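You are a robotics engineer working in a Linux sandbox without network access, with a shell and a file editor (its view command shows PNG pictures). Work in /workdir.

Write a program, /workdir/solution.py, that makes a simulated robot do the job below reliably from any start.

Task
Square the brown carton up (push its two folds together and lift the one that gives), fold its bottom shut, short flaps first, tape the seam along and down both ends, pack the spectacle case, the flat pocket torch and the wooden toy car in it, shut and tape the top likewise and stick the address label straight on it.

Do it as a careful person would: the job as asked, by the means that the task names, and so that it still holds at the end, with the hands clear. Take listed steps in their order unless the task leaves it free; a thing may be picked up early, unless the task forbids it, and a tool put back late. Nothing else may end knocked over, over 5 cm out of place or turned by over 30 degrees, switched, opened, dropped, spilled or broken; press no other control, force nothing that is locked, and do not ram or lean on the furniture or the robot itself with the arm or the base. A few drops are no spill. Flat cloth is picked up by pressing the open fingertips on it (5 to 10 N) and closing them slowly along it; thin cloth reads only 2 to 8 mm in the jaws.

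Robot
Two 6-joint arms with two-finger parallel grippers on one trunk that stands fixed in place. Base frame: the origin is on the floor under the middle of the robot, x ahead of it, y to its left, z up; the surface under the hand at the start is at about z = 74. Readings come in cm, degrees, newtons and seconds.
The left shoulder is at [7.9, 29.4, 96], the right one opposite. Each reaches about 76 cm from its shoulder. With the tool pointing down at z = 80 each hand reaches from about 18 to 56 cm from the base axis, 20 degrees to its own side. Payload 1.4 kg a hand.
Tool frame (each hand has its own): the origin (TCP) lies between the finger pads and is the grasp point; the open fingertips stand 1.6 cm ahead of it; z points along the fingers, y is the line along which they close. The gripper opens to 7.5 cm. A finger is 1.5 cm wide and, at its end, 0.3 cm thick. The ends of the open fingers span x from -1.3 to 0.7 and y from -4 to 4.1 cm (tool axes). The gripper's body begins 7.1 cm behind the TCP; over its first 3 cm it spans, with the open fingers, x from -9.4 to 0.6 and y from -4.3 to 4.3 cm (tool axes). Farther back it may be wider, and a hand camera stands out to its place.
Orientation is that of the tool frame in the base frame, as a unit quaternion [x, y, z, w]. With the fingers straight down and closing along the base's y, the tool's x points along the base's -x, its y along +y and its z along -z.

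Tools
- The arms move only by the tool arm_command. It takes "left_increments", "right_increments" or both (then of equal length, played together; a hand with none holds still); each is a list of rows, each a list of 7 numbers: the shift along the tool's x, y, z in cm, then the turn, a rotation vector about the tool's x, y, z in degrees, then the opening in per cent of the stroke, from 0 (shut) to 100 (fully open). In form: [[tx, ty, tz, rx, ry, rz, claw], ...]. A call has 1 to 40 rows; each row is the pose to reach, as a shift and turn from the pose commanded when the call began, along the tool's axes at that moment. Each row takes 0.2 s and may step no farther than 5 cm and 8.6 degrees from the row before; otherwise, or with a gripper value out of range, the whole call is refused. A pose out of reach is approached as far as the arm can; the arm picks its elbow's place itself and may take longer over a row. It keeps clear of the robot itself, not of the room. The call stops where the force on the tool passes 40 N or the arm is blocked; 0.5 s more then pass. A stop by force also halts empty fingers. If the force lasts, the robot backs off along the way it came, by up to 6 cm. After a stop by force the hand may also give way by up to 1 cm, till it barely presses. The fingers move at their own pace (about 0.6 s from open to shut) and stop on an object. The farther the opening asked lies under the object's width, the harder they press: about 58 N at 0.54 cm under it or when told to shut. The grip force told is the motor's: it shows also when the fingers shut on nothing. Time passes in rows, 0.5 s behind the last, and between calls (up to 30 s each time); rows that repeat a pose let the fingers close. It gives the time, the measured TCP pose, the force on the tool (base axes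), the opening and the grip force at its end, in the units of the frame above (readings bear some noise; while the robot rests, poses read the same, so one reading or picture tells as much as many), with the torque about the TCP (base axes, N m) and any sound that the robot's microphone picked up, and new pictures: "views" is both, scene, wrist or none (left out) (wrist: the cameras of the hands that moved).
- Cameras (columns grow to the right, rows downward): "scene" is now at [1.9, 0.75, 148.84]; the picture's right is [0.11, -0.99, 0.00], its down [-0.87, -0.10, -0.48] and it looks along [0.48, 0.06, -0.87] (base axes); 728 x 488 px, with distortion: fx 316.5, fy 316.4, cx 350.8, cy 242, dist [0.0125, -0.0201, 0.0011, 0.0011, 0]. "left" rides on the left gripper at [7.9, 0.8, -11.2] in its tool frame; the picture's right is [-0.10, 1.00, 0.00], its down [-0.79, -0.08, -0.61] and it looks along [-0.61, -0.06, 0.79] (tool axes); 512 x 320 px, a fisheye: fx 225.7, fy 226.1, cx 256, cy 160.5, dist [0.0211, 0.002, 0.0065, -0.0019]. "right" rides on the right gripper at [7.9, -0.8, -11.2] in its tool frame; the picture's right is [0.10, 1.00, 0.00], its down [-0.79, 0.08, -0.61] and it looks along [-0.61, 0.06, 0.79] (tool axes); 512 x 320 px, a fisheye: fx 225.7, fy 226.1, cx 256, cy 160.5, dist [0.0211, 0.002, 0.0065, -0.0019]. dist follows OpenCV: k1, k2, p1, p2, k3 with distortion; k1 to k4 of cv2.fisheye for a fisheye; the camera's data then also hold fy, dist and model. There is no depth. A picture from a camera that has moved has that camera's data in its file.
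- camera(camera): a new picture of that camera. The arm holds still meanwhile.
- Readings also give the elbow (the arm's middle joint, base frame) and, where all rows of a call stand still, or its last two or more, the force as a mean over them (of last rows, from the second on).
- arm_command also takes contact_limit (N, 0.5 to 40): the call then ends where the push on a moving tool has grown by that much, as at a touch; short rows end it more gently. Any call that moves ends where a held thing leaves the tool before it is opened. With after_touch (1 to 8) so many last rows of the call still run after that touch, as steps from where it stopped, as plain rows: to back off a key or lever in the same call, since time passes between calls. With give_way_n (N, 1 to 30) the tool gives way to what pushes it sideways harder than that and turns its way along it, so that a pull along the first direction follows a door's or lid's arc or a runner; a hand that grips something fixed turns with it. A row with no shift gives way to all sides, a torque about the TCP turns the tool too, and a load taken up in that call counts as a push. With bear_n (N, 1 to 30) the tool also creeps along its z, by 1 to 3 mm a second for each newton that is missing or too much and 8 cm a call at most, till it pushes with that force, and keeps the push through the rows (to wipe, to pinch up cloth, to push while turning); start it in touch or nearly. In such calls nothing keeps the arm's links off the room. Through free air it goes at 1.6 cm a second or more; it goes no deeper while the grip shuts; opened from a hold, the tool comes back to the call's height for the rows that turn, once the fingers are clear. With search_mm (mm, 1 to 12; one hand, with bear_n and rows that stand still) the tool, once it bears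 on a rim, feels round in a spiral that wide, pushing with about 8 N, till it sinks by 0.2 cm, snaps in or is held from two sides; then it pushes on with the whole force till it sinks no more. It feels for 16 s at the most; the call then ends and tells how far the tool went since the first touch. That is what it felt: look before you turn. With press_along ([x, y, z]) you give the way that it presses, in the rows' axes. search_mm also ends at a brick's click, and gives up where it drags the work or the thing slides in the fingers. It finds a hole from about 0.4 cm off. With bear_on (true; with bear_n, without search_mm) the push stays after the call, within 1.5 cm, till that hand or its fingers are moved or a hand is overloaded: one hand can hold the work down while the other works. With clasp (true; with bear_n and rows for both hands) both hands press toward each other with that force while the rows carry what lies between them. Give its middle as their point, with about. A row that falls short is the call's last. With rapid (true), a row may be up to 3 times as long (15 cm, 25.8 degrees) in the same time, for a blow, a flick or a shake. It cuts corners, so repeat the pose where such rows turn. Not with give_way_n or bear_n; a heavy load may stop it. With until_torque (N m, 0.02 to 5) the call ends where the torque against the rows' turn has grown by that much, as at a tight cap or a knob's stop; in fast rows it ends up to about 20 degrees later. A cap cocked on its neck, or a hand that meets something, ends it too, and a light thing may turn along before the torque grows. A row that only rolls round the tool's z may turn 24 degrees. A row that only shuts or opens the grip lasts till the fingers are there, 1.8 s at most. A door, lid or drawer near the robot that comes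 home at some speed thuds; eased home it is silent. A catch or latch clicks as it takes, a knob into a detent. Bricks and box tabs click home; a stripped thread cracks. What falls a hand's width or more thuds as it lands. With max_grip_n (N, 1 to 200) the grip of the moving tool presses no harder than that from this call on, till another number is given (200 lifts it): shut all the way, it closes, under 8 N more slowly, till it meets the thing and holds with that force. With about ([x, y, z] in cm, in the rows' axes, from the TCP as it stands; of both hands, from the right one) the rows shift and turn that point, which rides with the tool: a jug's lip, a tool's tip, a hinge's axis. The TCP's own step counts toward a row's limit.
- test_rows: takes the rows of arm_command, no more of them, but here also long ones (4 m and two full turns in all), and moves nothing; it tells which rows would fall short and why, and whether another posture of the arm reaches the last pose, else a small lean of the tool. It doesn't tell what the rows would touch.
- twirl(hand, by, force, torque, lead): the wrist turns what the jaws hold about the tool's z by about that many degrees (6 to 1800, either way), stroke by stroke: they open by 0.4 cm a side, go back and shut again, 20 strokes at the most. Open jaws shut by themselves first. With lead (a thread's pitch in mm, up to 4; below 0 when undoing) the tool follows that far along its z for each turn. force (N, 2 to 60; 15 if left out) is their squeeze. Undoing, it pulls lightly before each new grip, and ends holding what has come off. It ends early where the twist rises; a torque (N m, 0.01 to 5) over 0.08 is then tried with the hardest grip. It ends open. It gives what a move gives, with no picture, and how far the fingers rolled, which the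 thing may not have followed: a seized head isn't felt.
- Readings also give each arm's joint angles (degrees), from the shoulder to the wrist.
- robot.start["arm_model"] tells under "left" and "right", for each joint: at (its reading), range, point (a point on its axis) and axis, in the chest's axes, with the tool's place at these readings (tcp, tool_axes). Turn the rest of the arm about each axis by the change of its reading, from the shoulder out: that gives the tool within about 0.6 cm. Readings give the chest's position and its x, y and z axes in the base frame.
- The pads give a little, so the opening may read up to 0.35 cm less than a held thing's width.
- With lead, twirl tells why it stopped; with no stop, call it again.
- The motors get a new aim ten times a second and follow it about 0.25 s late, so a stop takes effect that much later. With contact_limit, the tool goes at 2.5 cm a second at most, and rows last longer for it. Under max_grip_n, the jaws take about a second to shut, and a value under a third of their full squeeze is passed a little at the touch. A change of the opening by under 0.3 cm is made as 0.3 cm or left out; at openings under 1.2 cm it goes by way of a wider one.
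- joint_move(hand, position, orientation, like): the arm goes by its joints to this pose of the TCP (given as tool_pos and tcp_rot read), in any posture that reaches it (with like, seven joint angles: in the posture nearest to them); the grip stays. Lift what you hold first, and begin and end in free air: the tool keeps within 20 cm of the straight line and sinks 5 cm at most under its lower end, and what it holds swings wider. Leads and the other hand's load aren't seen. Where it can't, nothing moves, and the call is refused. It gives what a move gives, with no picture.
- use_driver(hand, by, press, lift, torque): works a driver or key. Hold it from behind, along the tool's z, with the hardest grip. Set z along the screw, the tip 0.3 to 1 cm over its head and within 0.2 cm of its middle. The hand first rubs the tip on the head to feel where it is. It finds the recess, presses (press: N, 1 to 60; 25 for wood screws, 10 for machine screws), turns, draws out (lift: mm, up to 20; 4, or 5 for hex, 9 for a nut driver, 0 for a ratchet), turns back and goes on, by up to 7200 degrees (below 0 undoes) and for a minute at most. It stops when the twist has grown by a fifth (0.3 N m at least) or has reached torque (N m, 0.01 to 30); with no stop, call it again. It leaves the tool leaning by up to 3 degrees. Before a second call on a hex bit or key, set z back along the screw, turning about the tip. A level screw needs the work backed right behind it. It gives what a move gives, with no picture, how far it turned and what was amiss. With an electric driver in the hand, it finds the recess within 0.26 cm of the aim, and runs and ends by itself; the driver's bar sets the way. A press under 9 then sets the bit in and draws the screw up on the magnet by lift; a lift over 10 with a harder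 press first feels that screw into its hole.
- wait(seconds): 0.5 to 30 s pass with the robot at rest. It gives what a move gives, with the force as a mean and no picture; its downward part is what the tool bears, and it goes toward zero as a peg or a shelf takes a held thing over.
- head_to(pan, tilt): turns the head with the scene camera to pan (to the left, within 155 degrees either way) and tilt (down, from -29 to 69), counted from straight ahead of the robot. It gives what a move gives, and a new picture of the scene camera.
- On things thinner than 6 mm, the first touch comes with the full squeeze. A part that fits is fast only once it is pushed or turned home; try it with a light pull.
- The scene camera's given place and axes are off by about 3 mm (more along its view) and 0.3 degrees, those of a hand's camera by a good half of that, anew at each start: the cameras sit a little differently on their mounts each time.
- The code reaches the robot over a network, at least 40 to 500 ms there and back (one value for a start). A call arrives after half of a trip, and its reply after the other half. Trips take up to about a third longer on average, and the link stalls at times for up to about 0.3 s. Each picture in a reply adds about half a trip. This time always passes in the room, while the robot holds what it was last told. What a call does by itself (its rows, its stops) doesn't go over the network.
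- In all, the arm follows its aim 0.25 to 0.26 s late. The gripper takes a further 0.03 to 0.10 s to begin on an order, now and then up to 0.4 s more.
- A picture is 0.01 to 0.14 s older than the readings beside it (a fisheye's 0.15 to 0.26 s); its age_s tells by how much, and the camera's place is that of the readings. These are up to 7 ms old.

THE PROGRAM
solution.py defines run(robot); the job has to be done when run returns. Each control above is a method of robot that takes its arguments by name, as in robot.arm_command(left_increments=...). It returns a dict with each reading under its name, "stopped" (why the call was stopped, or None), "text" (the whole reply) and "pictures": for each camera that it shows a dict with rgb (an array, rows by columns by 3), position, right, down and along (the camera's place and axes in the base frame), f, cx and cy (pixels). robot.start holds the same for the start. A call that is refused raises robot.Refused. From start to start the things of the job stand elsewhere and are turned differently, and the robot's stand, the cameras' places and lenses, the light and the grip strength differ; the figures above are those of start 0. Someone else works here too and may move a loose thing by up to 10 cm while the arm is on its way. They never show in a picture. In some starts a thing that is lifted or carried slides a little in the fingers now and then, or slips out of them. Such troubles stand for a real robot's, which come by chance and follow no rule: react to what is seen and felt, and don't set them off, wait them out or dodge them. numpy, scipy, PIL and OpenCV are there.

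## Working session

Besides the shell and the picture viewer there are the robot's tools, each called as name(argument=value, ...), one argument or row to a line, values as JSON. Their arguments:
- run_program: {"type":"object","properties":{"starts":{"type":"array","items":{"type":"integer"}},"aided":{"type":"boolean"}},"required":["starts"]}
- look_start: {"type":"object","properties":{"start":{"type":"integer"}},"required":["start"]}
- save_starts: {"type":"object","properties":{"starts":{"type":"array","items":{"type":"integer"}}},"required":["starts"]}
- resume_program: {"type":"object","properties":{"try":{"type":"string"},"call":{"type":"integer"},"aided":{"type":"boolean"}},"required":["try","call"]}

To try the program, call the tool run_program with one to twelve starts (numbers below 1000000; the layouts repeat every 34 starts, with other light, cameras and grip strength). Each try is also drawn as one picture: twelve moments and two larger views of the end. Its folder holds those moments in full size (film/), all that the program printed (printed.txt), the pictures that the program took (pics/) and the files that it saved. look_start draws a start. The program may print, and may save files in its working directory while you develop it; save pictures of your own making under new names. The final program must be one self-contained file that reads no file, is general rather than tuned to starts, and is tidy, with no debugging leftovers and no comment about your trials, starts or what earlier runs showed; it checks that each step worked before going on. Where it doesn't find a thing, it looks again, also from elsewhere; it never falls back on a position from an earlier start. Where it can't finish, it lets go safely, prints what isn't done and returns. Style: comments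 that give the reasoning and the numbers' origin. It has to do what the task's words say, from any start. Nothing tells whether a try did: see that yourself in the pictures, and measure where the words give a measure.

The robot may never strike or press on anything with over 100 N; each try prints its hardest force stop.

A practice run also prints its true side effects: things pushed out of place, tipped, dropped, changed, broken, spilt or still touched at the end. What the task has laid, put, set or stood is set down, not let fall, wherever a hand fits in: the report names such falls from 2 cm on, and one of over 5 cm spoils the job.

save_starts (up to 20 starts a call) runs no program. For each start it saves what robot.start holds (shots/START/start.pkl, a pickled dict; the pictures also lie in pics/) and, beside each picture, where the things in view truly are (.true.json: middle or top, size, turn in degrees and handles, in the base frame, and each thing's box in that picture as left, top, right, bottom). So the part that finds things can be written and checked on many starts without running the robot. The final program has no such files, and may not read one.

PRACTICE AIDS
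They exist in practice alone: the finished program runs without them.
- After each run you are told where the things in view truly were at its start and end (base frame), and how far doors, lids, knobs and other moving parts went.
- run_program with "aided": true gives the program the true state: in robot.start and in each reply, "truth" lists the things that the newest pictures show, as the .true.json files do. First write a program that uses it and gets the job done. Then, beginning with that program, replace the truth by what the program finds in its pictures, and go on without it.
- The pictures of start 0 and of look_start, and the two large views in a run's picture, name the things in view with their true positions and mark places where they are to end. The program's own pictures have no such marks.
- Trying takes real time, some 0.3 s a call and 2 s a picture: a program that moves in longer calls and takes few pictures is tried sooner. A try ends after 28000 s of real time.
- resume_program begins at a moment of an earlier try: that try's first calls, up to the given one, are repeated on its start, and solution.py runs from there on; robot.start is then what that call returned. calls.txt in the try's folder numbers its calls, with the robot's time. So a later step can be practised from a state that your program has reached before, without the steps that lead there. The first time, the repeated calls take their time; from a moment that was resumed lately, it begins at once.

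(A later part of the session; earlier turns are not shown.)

```bash
cd /workdir && cat src/steps3.py
```

```text
# ---------------------------------------------------------------- forming the carton
# Angle of the short walls and the squeeze (N) at it. From flat, the squeeze has to be high for the finger's
# friction to lift the fold; it falls as the walls get a lever. Past 100 degrees a wall would meet the left hand.
SQUEEZE = [(2, 24), (4, 24), (7, 20), (12, 14), (20, 10), (35, 7), (50, 5), (70, 4), (90, 4), (102, 4)]
SPRUNG = 38  # about where the walls spring back to
OUTWARD = {"left": -1, "right": 1}


def on_its_side(flat, shear):
    """The flat carton with its short walls raised, on the long wall that was under."""
    right = flat[:3, 0]
    T = pose(flat[:3, 3] + (cos(shear) - 1) * WIDTH / 2 * right, frame(cross(right, Z), x=right))
    return Carton(T, shear).resting()


def at_fold(hand, flat, slope, angle=2, force=0.0, outside=0.0, height=0.7):
    """The closed finger ends against a fold, pressing toward the other one. The right fold rises with the angle.

    The hand's slope is its tilt away from the carton, its lean toward the robot and its roll.
    """
    tilt, lean, roll = slope
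    out = OUTWARD[hand] * flat[:3, 0]
    p = flat[:3, 3] + ((LENGTH + WIDTH) / 2 + outside) * out + height * Z
    push = -force * cos(angle / 2) * out
    if hand == "right":
        p = p + WIDTH * (out * (cos(angle) - cos(2)) + Z * (sin(angle) - sin(2)))
        push = force * unit(flat[:3, 3] - (LENGTH + WIDTH) / 2 * out + height * Z - p)
    else:
        tilt += 0.25 * max(0, angle - 70)
    R = rot(flat[:3, 0], lean) @ frame(-Z * cos(tilt) - out * sin(tilt), x=-flat[:3, 1]) @ rot(Z, roll)
    return loaded(hand, tip_at(p, R), (push, p))


def folds_plan(job, flats, stages, skip=()):
    """Slopes with which both hands can follow the flat carton through these places and then these stages."""
    def way(hand, *slope):
        if all(solve(hand, at_fold(hand, flat, slope, *stage))[1] > 2 for flat in flats for stage in stages):
            return (come_down(at_fold(hand, flats[0], slope, outside=2.8))
                    + [at_fold(hand, flat, slope) for flat in flats]
                    + [at_fold(hand, flats[-1], slope, angle) for angle, _ in stages])

    return job.choose_both(way, [(30, 20, 40), range(0, 51, 10), (0, -30, 30, 180, 150, -150)], opening=0, enough=2.0,
                           cost=lambda tilt, lean, roll: 0.05 * abs(tilt - 30) + 0.015 * lean + 0.02 * abs(wrap(roll, 180)),
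                           skip=["carton", *skip])


def feel_table(job, plan):
    """Brings the finger ends down beside the folds and gives the height that they read on the table.

    Gives None instead if the carton turns out to have been moved.
    """
    flat = job.places["carton"]
    for hand in HANDS:
        job.opening[hand] = 0
        job.travel(hand, shifted(plan.way[hand][0], Z))
    if not job.find("carton", job.look()) or max(np.divide(gap(job.places["carton"], flat), (1.2, 4))) > 1:
        return None
    job.glide(**{h: [job.ahead(h, shifted(plan.way[h][1], 0.9 * Z))] for h in HANDS}, step=1)
    return {h: tip[2] - TABLE for h, tip in job.feel(HANDS, -Z).items()}


def leave_folds(job, flat):
    job.glide(**{h: [shifted(job.aim[h], d * OUTWARD[h] * flat[:3, 0] + up * Z) for d, up in ((3, 1), (4, 8))] for h in HANDS})


def slide_way(flat, goal):
    return [blend(flat, goal, t) for t in np.linspace(0, 1, 5)]


def slide_carton(job, goal):
    """Slides the flat carton along the table between the finger ends."""
    flats = slide_way(job.places["carton"], goal)
    plan = feasible(folds_plan(job, flats, [(2, 6)]), "slide the carton", -2.5)
    height = feel_table(job, plan)
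    if height:
        job.glide(**{h: [at_fold(h, flat, plan.choice[h], 2, force, height=height[h] + 0.1)
                         for flat, force in zip(flats[:1] + flats + flats[-1:], [0] + [6] * len(flats) + [0])]
                     for h in HANDS}, step=1)
        leave_folds(job, goal)


def open_carton(job, more):
    """Squeezes the two folds together and lifts the right one on its arc. Gives the carton as it is then seen."""
    flat = job.places["carton"]
    plan = feasible(folds_plan(job, [flat], SQUEEZE[::3]), "reach the carton's folds", -2.5)
    height = feel_table(job, plan)
    if not height:
        return None
    # The finger ends have to meet the folds within a millimetre or two: the left one low, the right one at the
    # fold that stands a little off the table.
    height = {"left": height["left"] + 0.25, "right": height["right"] + 0.9}
    goals = {h: at_fold(h, flat, plan.choice[h], outside=1.8, height=height[h]) for h in HANDS}
    job.glide(**{h: [T] for h, T in goals.items()}, step=1)
    lag, outside = job.settle(goals, 0.06, axes=Z), dict.fromkeys(HANDS, 0)

    def follow(stages, **options):
        job.glide(**{h: [at_fold(h, flat, plan.choice[h], *stage, outside[h], height[h] + lag[h][2]) for stage in stages]
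                     for h in HANDS}, **options)

    follow([(2, 0), (2, 8)], step=0.6, hold=1)
    outside.update({h: OUTWARD[h] * apply(inv(flat), job.tip(h))[0] - (LENGTH + WIDTH) / 2 for h in HANDS})
    follow([(angle, force + more * (force > 15)) for angle, force in SQUEEZE], step=1, hold=10)
    follow([(90, 3), (70, 2), (50, 1), (SPRUNG, 0)], step=1.5)
    leave_folds(job, flat)
    return job.see_carton(on_its_side(flat @ pose((outside["right"] - outside["left"]) / 2 * X), SPRUNG), shear=36)


def choose_opening_place(job):
    """The nearest place for the flat carton from which it can be opened and stood up, were the loose things away.

    Reserves the room that all this takes.
    """
    flat, loose, best = job.places["carton"], ["tape gun", *GOODS], (-99, None, None)
    places = [lying(*p) for p in itertools.product(range(38, 53, 3), range(-30, -13, 4), (-90, -80, -70))]
    places.sort(key=lambda T: gap(T, lying(47, -20, -80)) @ vec(1, 0.2) + 0.3 * gap(T, flat)[0])
    for place in [flat] + places:
        flats = slide_way(flat, place)
        spheres = np.vstack([filled(KINDS["carton"].blocks(T)) for T in flats])
        if place is not flat and room(spheres[-len(spheres) // 5:], job.others("carton", *loose)) < 2:
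            continue
        cartons = carton_way(job, on_its_side(place, SPRUNG), loose)
        plans = [Plan(0, None, {"left": []})._replace(score=stand_plan(job, cartons, loose).score)]
        for args in [([place], SQUEEZE[::3])] + [(flats, [(2, 6)])] * (place is not flat):
            if min(plan.score for plan in plans) > best[0]:
                plans.append(folds_plan(job, *args, loose))
        score = min(plan.score for plan in plans)
        if score > best[0]:
            hands = [b for plan in plans for hand, way in plan.way.items() for b in job.shapes(hand, way, 0)]
            best = (score, place, np.vstack([spheres, *hands, *[filled(c.blocks()) for c in cartons]]))
        if score > 0.3:
            break
    if best[1] is None:
        raise Failed("found no place to open the carton")
    job.reserve(best[2])
    return best[1]


def square_up(job):
    tries = 0
    for _ in range(9):
        place = choose_opening_place(job)
        if not make_room(job):
            if gap(place, job.places["carton"])[0] > 0.01:
                slide_carton(job, place)
            else:
                carton = open_carton(job, 3 * tries)
                if carton and carton.shear > 18:
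                    job.reserve()
                    return
                tries += 1
            job.remove("carton")
            job.search("carton")
    raise Failed("the carton did not open")


def pinch(along, slant, flip, reach=5.8):
    """The hand on a flap, in the flap's frame. With a slant of 90 it comes along the crease."""
    return pose([along, 0, reach], frame(vec(sin(slant), 0, -cos(slant)), y=flip * Y))


def at_bench(job, carton, shear):
    """The carton on the bench. However it is sheared, its far wall is in the same place."""
    carton = carton.but(T=job.bench, shear=shear)
    return carton.moved((job.bench[:3, 1] - carton.across) * WIDTH / 2).resting()


def carton_way(job, start, skip=()):
    """Poses of the carton from lying to standing on the bench, on the way that keeps farthest from other things."""
    goal = at_bench(job, start, start.shear)
    yaw = wrap(bearing(goal.seam) - bearing(start.seam))
    upright = pose(start.middle, goal.moved(yaw=-yaw).T[:3, :3])

    def way(lift, late_shift, late_turn):
        found = []
        for t in np.linspace(0, 1, 9):
            carton = start.but(T=blend(start.T, upright, min(1, 1.15 * t)))
            carton = carton.moved((goal.middle - start.middle) * t ** late_shift, yaw * t ** late_turn)
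            found.append(carton.resting(lift * min(1, 8 * t, 8 * (1 - t))))
        return found

    best = (-99, None)
    for choice in itertools.product((1.5, 5), (0.6, 1, 2), (0.6, 1, 2)):
        cartons = way(*choice)
        free = room(np.vstack([filled(c.blocks()) for c in cartons[1:-1]]), job.others("carton", *skip) + TRUNK)
        best = max(best, (free, cartons), key=lambda entry: entry[0])
        if free > 1.5:
            break
    return best[1]


def stand_plan(job, cartons, skip=()):
    """The flap bends outward as far as the hand must point down to take it, and keeps a third of that bend."""
    start = cartons[0]

    def way(bend, *choice):
        held = [c.hinge(1, -bend * max(0.35, 1 - i / 3)) @ pinch(*choice) for i, c in enumerate(cartons)]
        level = pose((start.hinge(1, 0) @ pinch(*choice))[:3, 3], held[0][:3, :3])
        return [shifted(level, 6 * start.axis), level] + held

    work = [start.blocks()] * 2 + [c.blocks(held=1) for c in cartons]
    return job.choose("left", way, [range(5, 46, 10), (0, 3, 6), range(-60, 16, 15), (1, -1)], work=work,
                      opening=[OPEN] * 2 + [2] * len(cartons), skip=["carton", *skip], enough=2.0,
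                      cost=lambda bend, along, slant, flip: 0.02 * bend + 0.03 * along)


def stand_up(job):
    """Takes the lying carton by its upper long flap and stands it on the bench. The left hand keeps hold."""
    for _ in range(4):
        start = job.carton
        cartons = carton_way(job, start)
        plan = feasible(stand_plan(job, cartons), "stand the carton up", -2)
        job.opening["left"] = OPEN
        job.travel("left", plan.way[0])
        if not job.see_carton(start, shear=6):
            raise Failed("lost sight of the carton")
        if gap(job.carton.T, start.T)[0] > 1.5:
            continue
        job.move("left", *plan.way[1:3], step=1.5)
        job.jaws("left", 0)
        if job.width("left") > 0.12:
            job.move("left", *plan.way[3:], step=1.5, turn=4, hold=1)
            job.put_carton(cartons[-1].folded(1, -0.35 * plan.choice[0]))
            return
        job.jaws("left", OPEN)
        job.move("left", *plan.way[1::-1])
    raise Failed("cannot get hold of the carton's flap")


def off_flap(job, hand, k):
    """Opens a pinch and leaves over the flap's edge."""
    job.jaws(hand, 3.5)
    job.move(hand, shifted(job.aim[hand], 5.5 * job.carton.hinge(k)[:3, 2]))


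SPREAD = -38  # a long flap that is bent out so far springs back to about -17 degrees


def take_near_flap(job, cartons=(), mates=None):
    """The right hand takes the near long flap from above, with a grip that it can keep through these poses of the
    carton. It keeps to the right half, since the left hand will work at the other end."""
    cartons = [job.carton] * 2 + [job.carton.folded(3, SPREAD), *cartons]

    def way(*choice):
        held = [c.hinge(3) @ pinch(*choice) for c in cartons]
        return [shifted(held[0], 5 * Z)] + held[1:]

    plan = feasible(job.choose("right", way, [(4, 6, 8), range(-45, 46, 15), (1, -1)], skip=["carton"], enough=2.0,
                               opening=[OPEN] * 2 + [2] * (len(cartons) - 2), work=[c.blocks() for c in cartons],
                               mates=mates and mates[:1] * 3 + mates,
                               cost=lambda along, slant, flip: 0.1 * (8 - along) + 0.01 * abs(slant + 15)), "take the near flap")
    job.opening["right"] = OPEN
    job.travel("right", plan.way[0])
    job.move("right", plan.way[1], step=1.5)
    job.jaws("right", 0)
    if job.width("right") < 0.12:
        raise Failed("missed the near long flap")
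    return pinch(*plan.choice)


def see_again(job, shear=0):
    if not job.see_carton(job.carton, shear):
        raise Failed("lost sight of the carton")
    return job.carton


def steer(job, hand):
    """Slides the held carton back to the bench: each pinch turns it by the few degrees that the hand is off."""
    seen = see_again(job)
    goal = at_bench(job, seen, seen.shear)
    job.move(hand, goal.T @ inv(seen.T) @ job.aim[hand], step=1, turn=3)
    job.put_carton(goal)


def set_square(job):
    """Shears the tube to square by its two long flaps: as far past it as it goes first, since the creases keep only two
    thirds of a bend."""
    job.carton = job.carton.but(shear=job.carton.shear + 10)
    carton, flaps = see_again(job, 20), {"left": 1, "right": 3}

    def stages(*shears):
        return [at_bench(job, carton, shear).moved(0.6 * Z - 5 * max(0, -cos(shear)) * job.bench[:3, 0]) for shear in shears]

    def follow(cartons, **options):
        job.glide(**{h: [c.hinge(k) @ grips[h] for c in cartons] for h, k in flaps.items()}, step=1, **options)

    grips, check = {"left": inv(carton.hinge(1)) @ job.aim["left"]}, [carton] + stages(carton.shear, 90, 133)
    grips["right"] = take_near_flap(job, check, job.shapes("left", [c.hinge(1) @ grips["left"] for c in check]))
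    follow(stages(*np.linspace(carton.shear, 133, 9)))
    job.call("wait", seconds=10)
    square = at_bench(job, carton, 90).folded(1, 0)
    follow(stages(*range(120, 89, -10)) + [square], hold=2)
    job.put_carton(square)
    for hand, k in flaps.items():
        off_flap(job, hand, k)
    job.park("left")
    see_again(job, 10)
```

```bash
cd /workdir && cat src/steps4.py src/dbg.py src/e34.py src/e30.py src/e32.py
```

```text
# ---------------------------------------------------------------- shutting an end
LONG_REST = 44  # where the long flaps spring back to
KEPT = 0.57  # the share of a bend that a crease keeps if it has lasted 10 s


def iron(p, azimuth, steeper=0):
    """Finger ends at p, pointing down so far that the fingers' slanted edge lies level for 11 cm behind them."""
    return pointing(p, 54 + steeper, azimuth, 180)


def bend_right_flap(job):
    """Takes the right short flap by its edge and bends it in as far as the hand fits between the long flaps.

    A push could not begin this: the finger ends slide on the flaps from about 8 degrees on, and the soft tube shears away.
    """
    carton = job.carton

    def way(last, *choice):
        held = [carton.hinge(0, share * last) @ pinch(*choice, reach=7.2) for share in (0, 0.3, 0.55, 0.8, 1)]
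        return [shifted(held[0], 4.5 * Z)] + held

    work = [carton.but(shear=90).folded(0, 90).blocks()] * 6
    plan = feasible(job.choose("right", way, [(55, 50, 45), (-3, -1.5, 0, 1.5, 3), range(-30, 31, 10), (1, -1)], enough=2.0,
                               opening=[OPEN] * 2 + [0.4] * 4, skip=["carton"], work=work,
                               cost=lambda last, along, slant, flip: 0.1 * (55 - last)), "bend a short flap")
    job.opening["right"] = OPEN
    job.travel("right", plan.way[0])
    job.move("right", job.ahead("right", plan.way[1]), step=1.5)
    job.jaws("right", 0)
    if job.width("right") < 0.12:
        raise Failed("missed the short flap")
    job.move("right", *plan.way[2:], step=1.2, turn=4)
    job.call("wait", seconds=10)
    job.move("right", *plan.way[4:2:-1], step=1.2, turn=5)
    job.put_carton(carton.folded(0, KEPT * plan.choice[0]))
    off_flap(job, "right", 0)


def iron_right_flap(job, last):
    """Presses straight down on the bent flap's edge, which needs no second hand. Down between the walls, the
    flap squares the tube, and it keeps it so."""
    carton, first = job.carton.but(shear=90), job.carton.upper[0]
    angles = (first, first, 50, 70, 88, last)
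    tips = [carton.on_flap(0, a, FLAP) + 4.3 * carton.seam + up * Z for a, up in zip(angles, (2.5, -0.7, -0.7, -0.7))]
    tips += [carton.on_flap(0, 88, 4.5), carton.on_flap(0, last, 6)]

    def way(swing, steeper):
        return [iron(p, bearing(carton.seam) + swing, steeper * share) for p, share in zip(tips, (0, 0, 0, 0, 0.4, 1))]

    plan = feasible(job.choose("right", way, [(0, -8, 8), (10, 15, 20)], opening=0, skip=["carton"],
                               work=[carton.folded(0, 170).blocks()] * 6, cost=lambda swing, _: 0.05 * abs(swing)), "press a short flap")
    job.opening["right"] = 0
    job.travel("right", plan.way[0])
    job.move("right", *[job.ahead("right", T) for T in plan.way[1:]], step=1.2)
    job.call("wait", seconds=10)
    if TRACE: probe(job, 'ironed')
    job.move("right", *plan.way[4::-1], step=1.5)
    job.put_carton(carton.folded(0, KEPT * last))


def push_left_flap(job, last):
    """The left hand pushes its short flap in, close to the near long flap by which the right hand holds the carton."""
    angles = (-10, 0, 25, 50, 75, 90, last)
    cartons = [job.carton.folded(2, max(a, 0)) for a in angles]

    def way(pitch, steeper, swing, roll):
        found = [pointing(job.carton.on_flap(2, a, 6.3, 3.5, 1.5 if a < 0 else 0.3), pitch + steeper * max(a, 0) / last,
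                          bearing(job.carton.seam) - swing, roll) for a in angles]
        return found + [shifted(found[3], 4 * Z)]

    plan = feasible(job.choose("left", way, [(15, 30), (15, 30, 45), (0, 15, 30), range(-90, 91, 45)], opening=0, enough=2.5,
                               cost=lambda pitch, steeper, swing, roll: 0.02 * swing + 0.005 * abs(roll), skip=["carton"],
                               work=[c.blocks() for c in cartons + cartons[3:4]], mates=[job.body("right")] * 8), "fold a short flap")
    job.opening["left"] = 0
    job.travel("left", plan.way[0])
    pushes = [loaded("left", job.ahead("left", T), (-4 * job.carton.flap(2, a)[2], T[:3, 3])) for T, a in zip(plan.way[2:], angles[2:])]
    job.move("left", job.ahead("left", plan.way[1]), *pushes, step=1.2)
    job.call("wait", seconds=5)
    job.move("left", *plan.way[5:2:-1], plan.way[-1], step=1.5)
    job.put_carton(job.carton.folded(2, KEPT * last))


def still_there(job):
    before = job.carton
    return gap(see_again(job).T, before.T)[0] < 1.5


def pinch_long_flap(job, k):
    """Takes a long flap near its left end, from along its crease, and gives the hand's pose for any angle of it."""
    carton, toward = job.carton, (1 if k == 1 else -1)
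    first = carton.upper[k]

    def held(angle, slant, flip):
        return carton.hinge(k, angle) @ pinch(8.7 * toward, -slant * toward, flip, 5.5)

    def way(*choice):
        return [drawn_back(held(first, *choice), 5.5)] + [held(angle, *choice) for angle in (first, 30, 55, 78)]

    shut = carton.folded(0, 90).folded(2, 90)
    work = [shut.folded(k, a).blocks() for a in (first, first, 30, 55, 70)]
    plan = feasible(job.choose("left", way, [(90, 80, 70, 60, 50), (1, -1)], opening=[5, 5, 1, 1, 1], skip=["carton"],
                               work=work, mates=[job.body("right")] * 5, cost=lambda slant, flip: 0.1 * (90 - slant)),
                    "take a long flap", -2)
    job.opening["left"] = 5.5
    job.travel("left", plan.way[0])
    job.move("left", job.ahead("left", plan.way[1]), step=1.5)
    job.jaws("left", 0)
    if job.width("left") < 0.12:
        raise Failed("missed a long flap")
    return lambda angle: held(angle, *plan.choice)


def spread_near_flap(job):
    """The right hand bends its flap out of the way and leaves it."""
    grip = inv(job.carton.hinge(3)) @ job.aim["right"]
    job.move("right", *[job.carton.hinge(3, SPREAD * share) @ grip for share in (0.5, 1)], step=1.2, turn=5, hold=8)
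    job.put_carton(job.carton.folded(3, 0.45 * SPREAD))
    job.move("right", job.carton.hinge(3) @ grip, step=1.2, turn=5)
    off_flap(job, "right", 3)


def hold_short_flaps(job, held):
    """Lays the slanted edge of the right hand's fingers across both short flaps and presses them level.

    Left as they spring back, they would jam the first long flap.
    """
    carton = job.carton
    level = carton.middle + (HEIGHT / 2 - 0.1) * Z

    def way(swing, lean, aside):
        edge = level - aside * carton.across
        T = turned(iron(edge + 5.6 * heading(bearing(carton.seam) + swing), bearing(carton.seam) + swing), carton.seam, lean, edge)
        return [shifted(T, up * Z) for up in (11, 6, 0)]

    work = [carton.blocks()] + [carton.folded(0, 120).folded(2, 120).folded(1, a).blocks() for a in (0, 20)]
    plan = feasible(job.choose("right", way, [(0, 8, 16), (0, 10, 20), (0, 1, 2, 3)], opening=0, skip=["carton"], work=work,
                               mates=job.shapes("left", [held(32)] * 3), cost=lambda swing, lean, aside: 0.02 * (swing + lean)),
                    "hold the short flaps")
    job.opening["right"] = 0
    job.travel("right", plan.way[0])
    low = job.ahead("right", plan.way[2])
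    job.move("right", loaded("right", low, (-7 * Z, level)), step=1.2, hold=2)
    return plan.way[0]


def finish_long_flap(job, k, held, start):
    """Folds as far as the finger under the flap allows, and waits there: a crease keeps more of a bend that lasts."""
    job.move("left", *[held(a) for a in np.linspace(start, 79, 6)[1:]], step=1.2, turn=4)
    job.call("wait", seconds=10)
    job.move("left", held(60), held(LONG_REST), step=1.2, turn=5)
    job.jaws("left", 3)
    job.move("left", drawn_back(held(LONG_REST), 6), step=1.5)
    job.put_carton(job.carton.folded(k, LONG_REST))


def press_long_flaps(job):
    """Presses the long flaps down with a finger on each, near their left ends, and stays there."""
    carton = job.carton
    shut = carton.but(upper=None)
    top = carton.middle + (HEIGHT / 2 + CARD) * Z - 7 * carton.seam
    plan = feasible(job.choose("left", lambda pitch: [pointing(top + up * Z, pitch, bearing(carton.seam)) for up in (7.5, 0)],
                               [(25, 35, 45, 55)], cost=lambda pitch: 0.02 * abs(pitch - 38), opening=OPEN, skip=["carton"],
                               work=[carton.blocks(), shut.blocks()]), "press the long flaps")
    job.opening["left"] = OPEN
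    job.travel("left", plan.way[0])
    job.settle({"left": plan.way[0]}, turn=True)
    low = job.ahead("left", plan.way[1])
    job.move("left", low, loaded("left", low, (-16 * Z, top)), step=1, hold=2)
    # Nearer to the seam the fingers have more lever on the flaps.
    job.opening["left"] = 3
    job.move("left", loaded("left", low, (-14 * Z, top)), hold=4)
    if job.tip("left")[2] > top[2] + 1.6:
        raise Failed("the long flaps do not go down")
    job.put_carton(shut)


def shut_end(job):
    """Short flaps, then long flaps. The left hand is left holding them down."""
    bend_right_flap(job)
    see_again(job, 8)
    # The goods leave room for the flaps to go 16 degrees past level.
    last = 106 if job.carton.lower is None else 120
    iron_right_flap(job, last)
    see_again(job)
    take_near_flap(job, [at_bench(job, job.carton, 90)])
    steer(job, "right")
    see_again(job)
    push_left_flap(job, last)
    see_again(job)
    held = pinch_long_flap(job, 1)
    spread_near_flap(job)
    see_again(job)
    above = hold_short_flaps(job, held)
    job.move("left", held(15), held(32), step=1.2, turn=4)
    job.move("right", above, step=2)
    job.put_carton(job.carton.folded(0, 88).folded(2, 88))
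    job.park("right")
    finish_long_flap(job, 1, held, 32)
    still_there(job)
    finish_long_flap(job, 3, pinch_long_flap(job, 3), job.carton.upper[3])
    press_long_flaps(job)


# ---------------------------------------------------------------- taping
GUN_WEIGHT, GUN_MIDDLE = 4.5, vec(-13, 4.5, 0)
END = LENGTH / 2 + CARD + ROLLER  # from the carton's middle to the roller on an end wall
TAIL = 5.0  # the tape goes this far down the ends, as on the leaflet


class Seam:
    """The roller's place is given by how far it is along the seam, from the middle toward the left end, and how high
    over the top. The gun hangs nose down and leans back by so many degrees."""

    def __init__(self, carton):
        self.top, self.way = carton.middle + (HEIGHT / 2 + CARD) * Z, -carton.seam

    def hand(self, along, height, lean, forward=0.0, down=0.0):
        """The command for that pose of the gun, with these pushes (N) at the roller."""
        nose = self.way * sin(lean) - Z * cos(lean)
        G = pose(self.top + along * self.way + height * Z, frame(cross(Z, self.way), x=nose))
        return loaded("right", G @ TAPING_GRIP, (forward * self.way - down * Z, G[:3, 3]), (GUN_WEIGHT * Z, apply(G, GUN_MIDDLE)))

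    def roller(self, job):
        p = (job.at("right") @ inv(TAPING_GRIP))[:3, 3] - self.top
        return p @ self.way, p[2]


def pin_plan(job, seam, lean):
    """The left finger ends on the far long flap, clear of the gun's way over the left half."""
    run = [(1, ROLLER, -10), (6, ROLLER, -10), (END, ROLLER, -20), (END + 2, -1, lean), (END, -TAIL, lean), (END + 5, -TAIL, lean + 20)]
    mates = job.shapes("right", [seam.hand(*stage) for stage in run])
    carton = job.carton

    def way(along, pitch, azimuth, roll):
        return [pointing(seam.top + along * seam.way + 5.8 * carton.across, pitch, azimuth, roll)] * len(run)

    return feasible(job.choose("left", way, [(-2, 2, 6, 9), (20, 35, 50), range(-125, -39, 15), (0, -45, 45, -90, 90)],
                               cost=lambda along, pitch, azimuth, roll: 0.003 * abs(roll) + 0.02 * abs(along - 3), opening=0,
                               skip=["carton"], work=[carton.blocks()] * len(run), mates=mates), "hold the carton for the tape", -2)


def tape_seam(job):
    """Up the right end, along the seam and down the left end, where the blade cuts the tape."""
    grip = take_gun(job, lambda place: TAPING_GRIP)
    still_there(job)
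    seam = Seam(job.carton)
    lean = next((a for a in (-52, -49, -46) if all(solve("right", seam.hand(END, z, a, -2.5))[1] > 3 for z in (-1, -TAIL))), -44)
    pin = pin_plan(job, seam, lean).way[0]

    def go(*stages, step=0.6, **options):
        job.move("right", *[seam.hand(*stage) for stage in stages], step=step, turn=3, **options)
        if TRACE: print("   go", np.round(stages[-1], 1), np.round(seam.roller(job), 1), true_roller(job, seam), job.now["text"].partition("heard:")[2].split("\n")[0])

    # The wrist gives 1.4 cm a newton along the seam, so a push of 3 N finds the wall wherever it exactly is.
    job.travel("right", seam.hand(-END - 5, -TAIL, 8), step=2.5, turn=5)
    go((-END, -TAIL, 8, 3), step=1, hold=2)
    wall = seam.roller(job)[0]
    go((-END, -1.6, 8, 3))
    for height in np.arange(-1.2, 3.7, 0.4):
        go((-END, height, 8, 3))
        if seam.roller(job)[0] > wall + 1.5:
            break
    else:
        raise Failed("the roller did not get over the carton's edge")
    go((-7, height, 3, 0, 5), (-4, height, -3, 0, 5))
    level = seam.roller(job)[1]
    go((1, level, -10, 0, 4.5))
    # Half the seam holds the flaps, so the left hand can make way.
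    job.move("left", shifted(job.at("left"), 2 * Z + 2 * seam.way), shifted(job.at("left"), 5 * Z + 6 * seam.way))
    job.opening["left"] = 0
    job.travel("left", shifted(pin, 4 * Z))
    job.move("left", loaded("left", job.ahead("left", pin), (-16 * Z, apply(pin, TIP))), step=1, hold=2)
    # The roller runs out over the edge and comes back onto the wall from there.
    under, end = level - ROLLER, END + np.clip(wall + END, -1.5, 1.5)
    go((7, level, -12, 0, 4.5), (end - 1.5, level, -18, 0, 4.5))
    go((end, level, -20, 0, 4))
    go((end + 1.5, under - 0.3, -25), (end + 1.5, under - 1.2, lean))
    go((end, under - 1.2, lean, -3), hold=2)
    end = seam.roller(job)[0]
    go((end, under - 1.2, lean, -4), (end, under - TAIL, lean, -4))
    for tilt in range(lean + 8, -5, 6):
        go((end, under - TAIL, tilt, -3.5))
        if "snap" in job.now["text"]:
            break
    go((end + 6, under - TAIL, tilt), (end + 6, 6, tilt / 2), step=1.5)
    job.move("left", shifted(job.at("left"), 5 * Z))
    return grip


def lay_gun_down(job):
    set_down(job, "tape gun", "right", TAPING_GRIP, job.gun_spot)

import pickle, json, time, os, sys, itertools, traceback
np.set_printoptions(precision=1, suppress=True, linewidth=170)
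VERBOSE=False; DRY=False; TRUTH={}; LOG=[]; KEEP={}; RESUME=None; JOB=[]
def snapshot(s): return pickle.dumps(({k:v for k,v in vars(s).items() if k not in('robot','now')},KEEP)) if False else pickle.dumps((plain({k:v for k,v in vars(s).items() if k not in('robot','now','random')}),plain(KEEP)))
def plain(v):
    if isinstance(v,Block): return ('#B',v.T,v.half*2)
    if isinstance(v,Carton): return ('#C',v.T,v.shear,v.upper,v.lower)
    if isinstance(v,dict): return {k:plain(x) for k,x in v.items()}
    if isinstance(v,list): return [plain(x) for x in v]
    return v
def unplain(v):
    if isinstance(v,tuple) and v and isinstance(v[0],str) and v[0] in('#B','#C'): return (Block if v[0]=='#B' else Carton)(*v[1:])
    if isinstance(v,dict): return {k:unplain(x) for k,x in v.items()}
    if isinstance(v,list): return [unplain(x) for x in v]
    return v
_note=Arms.note
def note(s,r):
    if r.get('truth') and (r.get('pictures') or {}).get('scene') is not None:
        for k in [k for k,v in TRUTH.items() if 'now' in v]: del TRUTH[k]
    for t in r.get('truth') or []: TRUTH[t['name'].replace('brown carton ','')]=t
    LOG.append({k:v for k,v in r.items() if k!='pictures'})
    if 'heard:' in r.get('text',''):
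        heard=r['text'].split('heard:')[1].split('\n')[0].strip()
        if heard not in('rip','nothing'): print('   heard',len(LOG)-1,heard[:60])
    return _note(s,r)
Arms.note=note
def mark(tag):
    s=JOB[0]; LOG[-1]['job']=snapshot(s); LOG[-1]['known']=dict(TRUTH); LOG[-1]['tag']=tag
    print(f"== {tag} #{len(LOG)-1} t{s.now['t']:.0f} cpu{time.process_time():.0f}")
_play=Arms.play
def play(s,paths,**k):
    for h,p in paths.items():
        m=min(solve(h,T)[1] for T in p)
        if m<-1: print('  !! margin',len(LOG),h,round(m,1),solve(h,min(p,key=lambda T:solve(h,T)[1]))[0].round(),[f.name for f in traceback.extract_stack() if f.name not in('play','glide','move','jaws','follow','travel','settle')][-1])
    try: _play(s,paths,**k)
    finally:
        r=s.now; LOG[-1]['job']=snapshot(s)
        notes=[l for l in r['text'].split('\n') if l and not any(l.startswith(w) for w in('t:','left_','right_','chest','head pan','left joints allow','right joints allow','stops so far','heard'))]
        for h,p in paths.items():
            M=s.at(h); LOG[-1][h+'_cmd']=p[-1]
            if VERBOSE or r['stopped'] or notes: print(f"#{len(LOG)-1} t{r['t']:.0f} {h[0]}",M[:3,3].round(1),'e',(M[:3,3]-p[-1][:3,3]).round(1),round(gap(M,p[-1])[1]),'F',s.force(h).round(),'w',s.width(h),(r['stopped'] or '')[:90],' | '.join(notes)[:140])
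Arms.play=play
_init=Job.__init__
def init(s,robot):
    _init(s,robot); JOB[:]=[s]
    if RESUME:
        import base64,zlib
        R=pickle.loads(zlib.decompress(base64.b64decode(RESUME))); TRUTH.update(R['truth'])
        j,k=pickle.loads(R['job']); vars(s).update(unplain(j)); KEEP.update(unplain(k))
    LOG[-1].update(job=snapshot(s),known=dict(TRUTH))
Job.__init__=init
WHY={}
def why(s,hand,way,opening=None,skip=(),work=None,mates=None,**k):
    out=[]; held=len(s.load[hand])
    for i,(T,w) in enumerate(zip(way,np.broadcast_to(opening,len(way)))):
        q,m=solve(hand,T); j=np.minimum(q-Q_LO,Q_HI-q); out.append((m/5,i,'q%d=%d'%(j.argmin(),q[j.argmin()]) if j.min()<=m+1e-6 else 'reach'))
        b=s.shape(hand,q,w); rest=np.delete(b[held:],FINGER_ENDS,0); ids=np.delete(np.arange(len(b)-held),FINGER_ENDS)
        for n,ks in s.blocks.items():
            if n not in skip: out.append((room(b,ks),i,n))
        out.append((own_room(hand,b),i,'own')); out.append((2.5*((rest[:,2]-rest[:,3]).min()-TABLE),i,'table'))
        for n,blk in enumerate(work[i] if work else()):
            d=blk.distance(rest[:,:3])-rest[:,3]; out.append((2.5*d.min(),i,'work%d/ball%d'%(n,ids[d.argmin()])))
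        if mates: out.append((apart(b,mates[i])-ARMS_APART,i,'mate'))
    return '%s %s@%d=%.1f'%(hand[0],*min(out)[:0:-1],min(out)[0])
_choose=Arms.choose
def choose(s,hand,make,choices,cost=None,enough=3.0,**k):
    p=_choose(s,hand,make,choices,cost,enough,**k)
    if p.way: WHY[id(p.way)]=(p.way,why(s,hand,p.way,**k))
    return p
Arms.choose=choose
_feasible=feasible
def feasible(plan,what,least=-1.0):
    ways=plan.way.values() if isinstance(plan.way,dict) else [plan.way]
    if VERBOSE or DRY or plan.score<0 or KEEP.get('plans'): print('  plan',round(float(plan.score),1),what,tuple(plan.choice.values()) if isinstance(plan.choice,dict) else plan.choice,*[WHY.get(id(w),'--')[1] for w in ways])
    return _feasible(plan,what,least)
def state(tag=''):
    t=TRUTH; c=t.get('brown carton',{})
    g=lambda k:round(t[k]['now']) if k in t else '-'
    if c: print('   TRUTH',tag,c.get('centre'),c.get('yaw'),c.get('tilt'),'walls',*[g(k+' wall') for k in('left','back','right')],'bot',*[g(k+' bottom flap') for k in('left','right','front','back')],'top',*[g(k+' top flap') for k in('left','right','front','back')])
def see(job,tag=''):
    if not DRY: job.look(); state(tag)
_see=Job.see_carton
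def see_carton(s,guess,*a,**k):
    K=_see(s,guess,*a,**k); c=TRUTH.get('brown carton')
    if K is None: print('   carton not seen')
    elif c:
        e=min([K.side(i)[0]+.17*K.side(i)[2]-c['centre'] for i in(1,3)],key=np.linalg.norm); w=[TRUTH[n]['now'] for n in('left wall','right wall') if n in TRUTH]
        print('   seen',K.middle,round(bearing(K.seam)),round(K.shear),'moved',(K.middle-guess.middle)[:2],'err',e,round(wrap(bearing(K.seam)-c['yaw'],180)),'true shear',w[:1],'tilt',c['tilt'])
    return K
Job.see_carton=see_carton
def traced(f):
    def g(job,*a,**k):
        r=f(job,*a,**k)
        if KEEP.get('plans'): see(job)
        mark(f.__name__ if f.__name__!='repeated' else 'moved '+a[0]); return r
    return g
for _n in 'bend_right_flap iron_right_flap push_left_flap spread_near_flap hold_short_flaps finish_long_flap lay_gun_down move_good move_gun slide_carton square_up stand_up set_square shut_end tape_seam lay_over turn_over pack_good stick_label'.split():
    if _n in globals(): globals()[_n]=traced(globals()[_n])
TRACE=False
def true_roller(job,seam):
    if DRY or TRACE<2: return ''
    job.look(); g=TRUTH.get('blue tape gun'); G=job.at('right')@inv(TAPING_GRIP); d=vec(*g['centre'])-apply(G,[-14.15,5,0]); return vec(d@seam.way,d@cross(seam.way,Z),d[2])
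def dry_patch():
    n=[0]
    def roller(s,job): n[0]+=2; return n[0],1.2
    Seam.roller=roller; globals().update(shows_inside=lambda job,name:True)
def finish():
    pickle.dump(LOG,open('log.pkl','wb')); print(' '*2600)
def run(robot):
    job=Job(robot)
    try: main(job)
    except Exception as e:
        print('FAILED',repr(e),[f'{f.name}:{f.lineno}' for f in traceback.extract_tb(e.__traceback__)[2:] if f.name not in('g','repeated','feasible','play','glide','move')]); KEEP['failed']=repr(e)
    if not DRY: job.call('head_to',pan=150,tilt=-20); finish()
def probe(job,tag=''):
    see(job,tag)
    for h in HANDS: print('      ',h[0],'tip',job.tip(h),'lag',job.tip(h)-apply(job.aim[h],TIP),'F',job.force(h).round())
def main(job):
    global TRACE; TRACE=1; KEEP['plans']=1
    if job.carton.upper is None:
        if not KEEP.get('taped'): TRACE=0; tape_seam(job); KEEP['taped']=1; lay_gun_down(job); TRACE=1
        job.park(*HANDS); turn_over(job)
    for n in PACKING:
        if n in job.places: pack_good(job,n)
    job.park(*HANDS); see(job,'end')
def main(job):
    job.search(*KINDS); job.bench=choose_bench(job); mark('survey')
    square_up(job); job.park('right'); stand_up(job); set_square(job); see(job,'end')
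    job.park('left'); ready_gun(job)
def main(job):
    global TRACE; TRACE=2; KEEP['plans']=1
    if job.carton.upper[0]>10: globals()['bend_right_flap']=lambda job:0
    shut_end(job)
    tape_seam(job); lay_gun_down(job); job.park(*HANDS); see(job,'end')
```

```bash
cd /workdir && cat tools/dry.py; cat show; cat tools/resume.py; ls runs | tail -20; ./build e34 056 shut_end
```

```text
# offline run of solution.py with a perfect robot and perception: ./py tools/dry.py [-v] layouts...
import sys,pickle,glob,os,copy,time,io,contextlib,numpy as np
from scipy.spatial.transform import Rotation as Rot
F=pickle.load(open('/workdir/view/found.pkl','rb')); src=open('/workdir/solution.py').read()
st0=pickle.load(open(glob.glob('/workdir/runs/040_start0/log.pkl')[0],'rb'))[0]
NAMES={'carton':'brown carton','tape gun':'blue tape gun','leaflet':'carton leaflet','label':'address label'}
def one(n):
    g={}; exec(src,g); g['DRY']=True; g['VERBOSE']='-vv' in sys.argv
    class R:
        class Refused(Exception): pass
        def __init__(s): s.s={k:v for k,v in st0.items() if k not in('pictures','truth')}; s.s['text']=''; s.s['stopped']=None; s.start=dict(s.s); s.calls=0
        def arm_command(s,**k):
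            job=g['JOB'][0]; s.calls+=1
            for h in('left','right'):
                rows=k.get(h+'_increments')
                if rows:
                    r=rows[-1]; T=job.aim[h]@g['pose'](r[:3],g['from_rotvec'](r[3:6])); m=len(rows); last=np.eye(4)
                    for row in rows:
                        M=g['pose'](row[:3],g['from_rotvec'](row[3:6])); d,a=g['gap'](last,M); last=M; assert d<=5 and a<=8.6,(d,a)
                    s.s[h+'_tool_pos']=list(T[:3,3]); s.s[h+'_tcp_rot']=list(Rot.from_matrix(T[:3,:3]).as_quat())
                    f=sys._getframe(); w=.3
                    while f:
                        if f.f_code.co_name=='take': w=sum(f.f_locals['widths'])/2
                        f=f.f_back
                    s.s[h+'_grip_width']=r[6]*.075 if r[6] else (s.s[h+'_grip_width'] if len(job.load[h]) else w)
            s.s['t']+=m*.2+.8; return dict(s.s)
        def __getattr__(s,n): return lambda **k:dict(s.s)
    J=g['Job']; slid=[]; _sl=g['slide_carton']
    g['slide_carton']=lambda job,goal:(_sl(job,goal),slid.append(goal))
    def look(s,*a,**k): s.outline=F[n]['outline']; s.robot.calls+=1
    def find(s,name,sight):
        if name not in s.places: s.put(name,slid[-1] if name=='carton' and slid else F[n][NAMES.get(name,name)])
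        return True
    def see_carton(s,guess,*a,**k): s.put_carton(guess); return guess
    J.look,J.find,J.see_carton=look,find,see_carton
    if 'dry_patch' in g: g['dry_patch']()
    r=R(); out=io.StringIO(); t=time.time()
    with contextlib.redirect_stdout(out): g['run'](r)
    lines=out.getvalue().split('\n')
    if not any(a.startswith('-v') for a in sys.argv):
        lim=float(os.environ.get('LIM',0.3))
        lines=[l for l in lines if l.startswith(('FAILED','  !!')) or l.startswith('  plan') and float(l.split()[1])<lim]
    b=g['JOB'][0].bench
    return f"{n}: t{r.s['t']:.0f} calls {r.calls} cpu {time.time()-t:.0f} bench {b[0,3]:.0f} {b[1,3]:.0f} {g['bearing'](b[:3,0]):.0f} moves {out.getvalue().count('== moved')}"+''.join(f" slid {T[0,3]:.0f} {T[1,3]:.0f} {g['bearing'](T[:3,0]):.0f}" for T in slid)+''.join('\n   '+l.strip()[:170] for l in lines if l.strip())
os.chdir('/tmp')
ns=[int(a) for a in sys.argv[1:] if a[0]!='-'] or range(34)
from multiprocessing import Pool
import re,collections
agg=collections.OrderedDict(); heads=[]
with Pool(2) as p:
    for n,o in zip(ns,p.imap(one,ns)):
        if any(a.startswith('-v') for a in sys.argv): print(o,flush=True); continue
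        L=o.split('\n'); heads.append(re.sub(r' calls \d+| bench| t\d+','',L[0]))
        for l in L[1:]:
            l=l.strip()
            if l.startswith('plan'): w=l.split(); key=' '.join(w[2:]).split(' (')[0]+' '+' '.join(re.findall(r'[lr] [a-zA-Z0-9/ =-]+@\d+',l.split(')')[-1])); key=re.sub(r'=-?\d+','',key); v=w[1]
            elif l.startswith('!!'): w=l.split(); key='margin '+w[3]+' '+w[-1]; v=w[4]
            else: key=l.split(" ['")[0][:90]+' '+l.split(" ['")[-1][-50:]; v=''
            agg.setdefault(key,[]).append(f'{n}:{v}' if v else str(n))
if '-h' in sys.argv: print(' | '.join(heads))
for k,v in agg.items(): print(k,'=>',' '.join(v[:8]),f'(+{len(v)-8})' if len(v)>8 else '')
#!/bin/bash
# ./show RUN(prefix) [width] [lines]
for d in /workdir/runs/$1*; do echo "## $(basename $d)"; grep -v '^ *$' $d/printed.txt | cut -c1-${2:-170} | tail -${3:-40}; done
# tools/resume.py RUN(_startN) TAG[:nth]|logidx
import sys,pickle,glob,base64,zlib
d=glob.glob(f'/workdir/runs/{sys.argv[1]}*')[0]; L=pickle.load(open(d+'/log.pkl','rb'))
n=int([l for l in open(d+'/calls.txt') if l[0].isdigit()][-1].split()[0]); off=n-(len(L)-1)
a=sys.argv[2] if len(sys.argv)>2 else str(len(L)-2)
if a.isdigit(): i=int(a)
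else:
    tag,_,k=a.partition(':'); i=[j for j,l in enumerate(L) if l.get('tag')==tag][int(k or -1)]
R={'truth':{}}
for l in L[:i+1]:
    R['job']=l.get('job',R.get('job')); R['truth'].update(l.get('known',{}))
    for t in l.get('truth') or []: R['truth'][t['name'].replace('brown carton ','')]=t
print("RESUME=%r"%base64.b64encode(zlib.compress(pickle.dumps(R))))
print(f'resume try {d.split("/")[-1]} call {i+off} (logidx {i})',file=sys.stderr)
044_start0
044_start3
045_start3
046_start3
047_start3
048_start3
049_start3
050_start3
051_start3
052_start3
053_start3
054_start3
055_start3
056_start3
057_start3
058_start3
059_start3
060_start3
061_start3
062_start3resume try 056_start3 call 110 (logidx 56)
```

resume_program(
  try="056_start3",
  call=110,
  aided=true,
)

```text
start 3: the program ran to its end; ended at 372 s after 38 calls; force stops 0; side effects: none; picture: runs/063_start3/film.png
truly, at the start (base frame, cm): brown carton middle [47.0, -17.0, 74.2], turned -90.0 degrees; spectacle case middle [41.6, 19.4, 75.7], turned -20.0 degrees; brown carton inside top [42.5, -17.0, 82.3], turned -90.0 degrees; flat pocket torch middle [54.1, 8.8, 75.5], turned -91.0 degrees; wooden toy car middle [31.1, 7.2, 75.9], turned 86.0 degrees; address label middle [66.5, 8.0, 81.5], turned -90.0 degrees; brown carton front bottom flap middle [37.9, -17.0, 74.2], turned to 0.0 degrees (shut 90.0, open 0.0); brown carton left bottom flap middle [38.3, -14.0, 74.8], turned to 0.0 degrees (shut 90.0, open 0.0); brown carton back bottom flap middle [37.9, -33.0, 75.1], turned to 0.0 degrees (shut 90.0, open 0.0); brown carton left wall middle [47.0, -14.0, 74.8], turned to 2.0 degrees (shut 90.0, open 0.0); brown carton back wall middle [47.0, -33.0, 75.1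], turned to 178.0 degrees (shut 90.0, open 0.0); brown carton left top flap middle [55.7, -14.0, 74.8], turned to 0.0 degrees (shut 90.0, open 0.0); brown carton front top flap middle [56.1, -17.0, 74.2], turned to 0.0 degrees (shut 90.0, open 0.0); brown carton back top flap middle [56.1, -33.0, 75.1], turned to 0.0 degrees (shut 90.0, open 0.0)
truly, at the end (base frame, cm): brown carton middle [38.6, -25.5, 87.1], turned -53.0 degrees
truly, parts that move: brown carton front bottom flap turns from 90 (shut) to 0 (open) degrees: 0 at the start, 0 to 90.3 on the way, 90.2 at the end; brown carton left bottom flap turns from 90 (shut) to 0 (open) degrees: 0 at the start, 0 to 90 on the way, 90 at the end; brown carton back bottom flap turns from 90 (shut) to 0 (open) degrees: 0 at the start, 0 to 90.3 on the way, 90.3 at the end; brown carton left wall turns from 90 (shut) to 0 (open) degrees: 2 at the start, 2 to 89.7 on the way, 89.6 at the end; brown carton back wall turns from 90 (shut) to 0 (open) degrees: 178 at the start, 90.3 to 178 on the way, 90.4 at the end; brown carton left top flap turns from 90 (shut) to 0 (open) degrees: 0 at the start, -0.7 to 0 on the way, -0.7 at the end; brown carton front top flap turns from 90 (shut) to 0 (open) degrees: 0 at the start, -0.6 to 2.3 on the way, 1 at the end; brown carton back top flap turns from 90 (shut) to 0 (open) degrees: 0 at the start, -2.2 to 0.7 on the way, -0.9 at the end
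```

```bash
cd /workdir && ./show 063 200 60
```

```text
## 063_start3
   seen [ 45.1 -20.   87. ] -53 90 moved [-0.8 -0.3] err [-0.2  0.5 -0. ] 0 true shear [89.7] tilt 90
  plan 1.1 hold the carton for the tape (2, 20, -95, -45) l mate@1=1.2
   heard 15 rip, rip, rip
   heard 16 rip, rip
   heard 20 rip, rip
   heard 24 snap, rip
   heard 25 snap
   TRUTH  [38.6, -25.5, 87.1] -53.0 90 walls 90 90 - bot 90 - 90 90 top -1 1 1 -1
== tape_seam #28 t342 cpu1
   TRUTH  [38.6, -25.5, 87.1] -53.0 90 walls 90 90 - bot 90 90 90 90 top -1 - 1 -1
== lay_gun_down #35 t357 cpu2
FAILED Failed('found no place to turn the carton over') ['turn_over:1905', 'choose_lying_place:1885']
```

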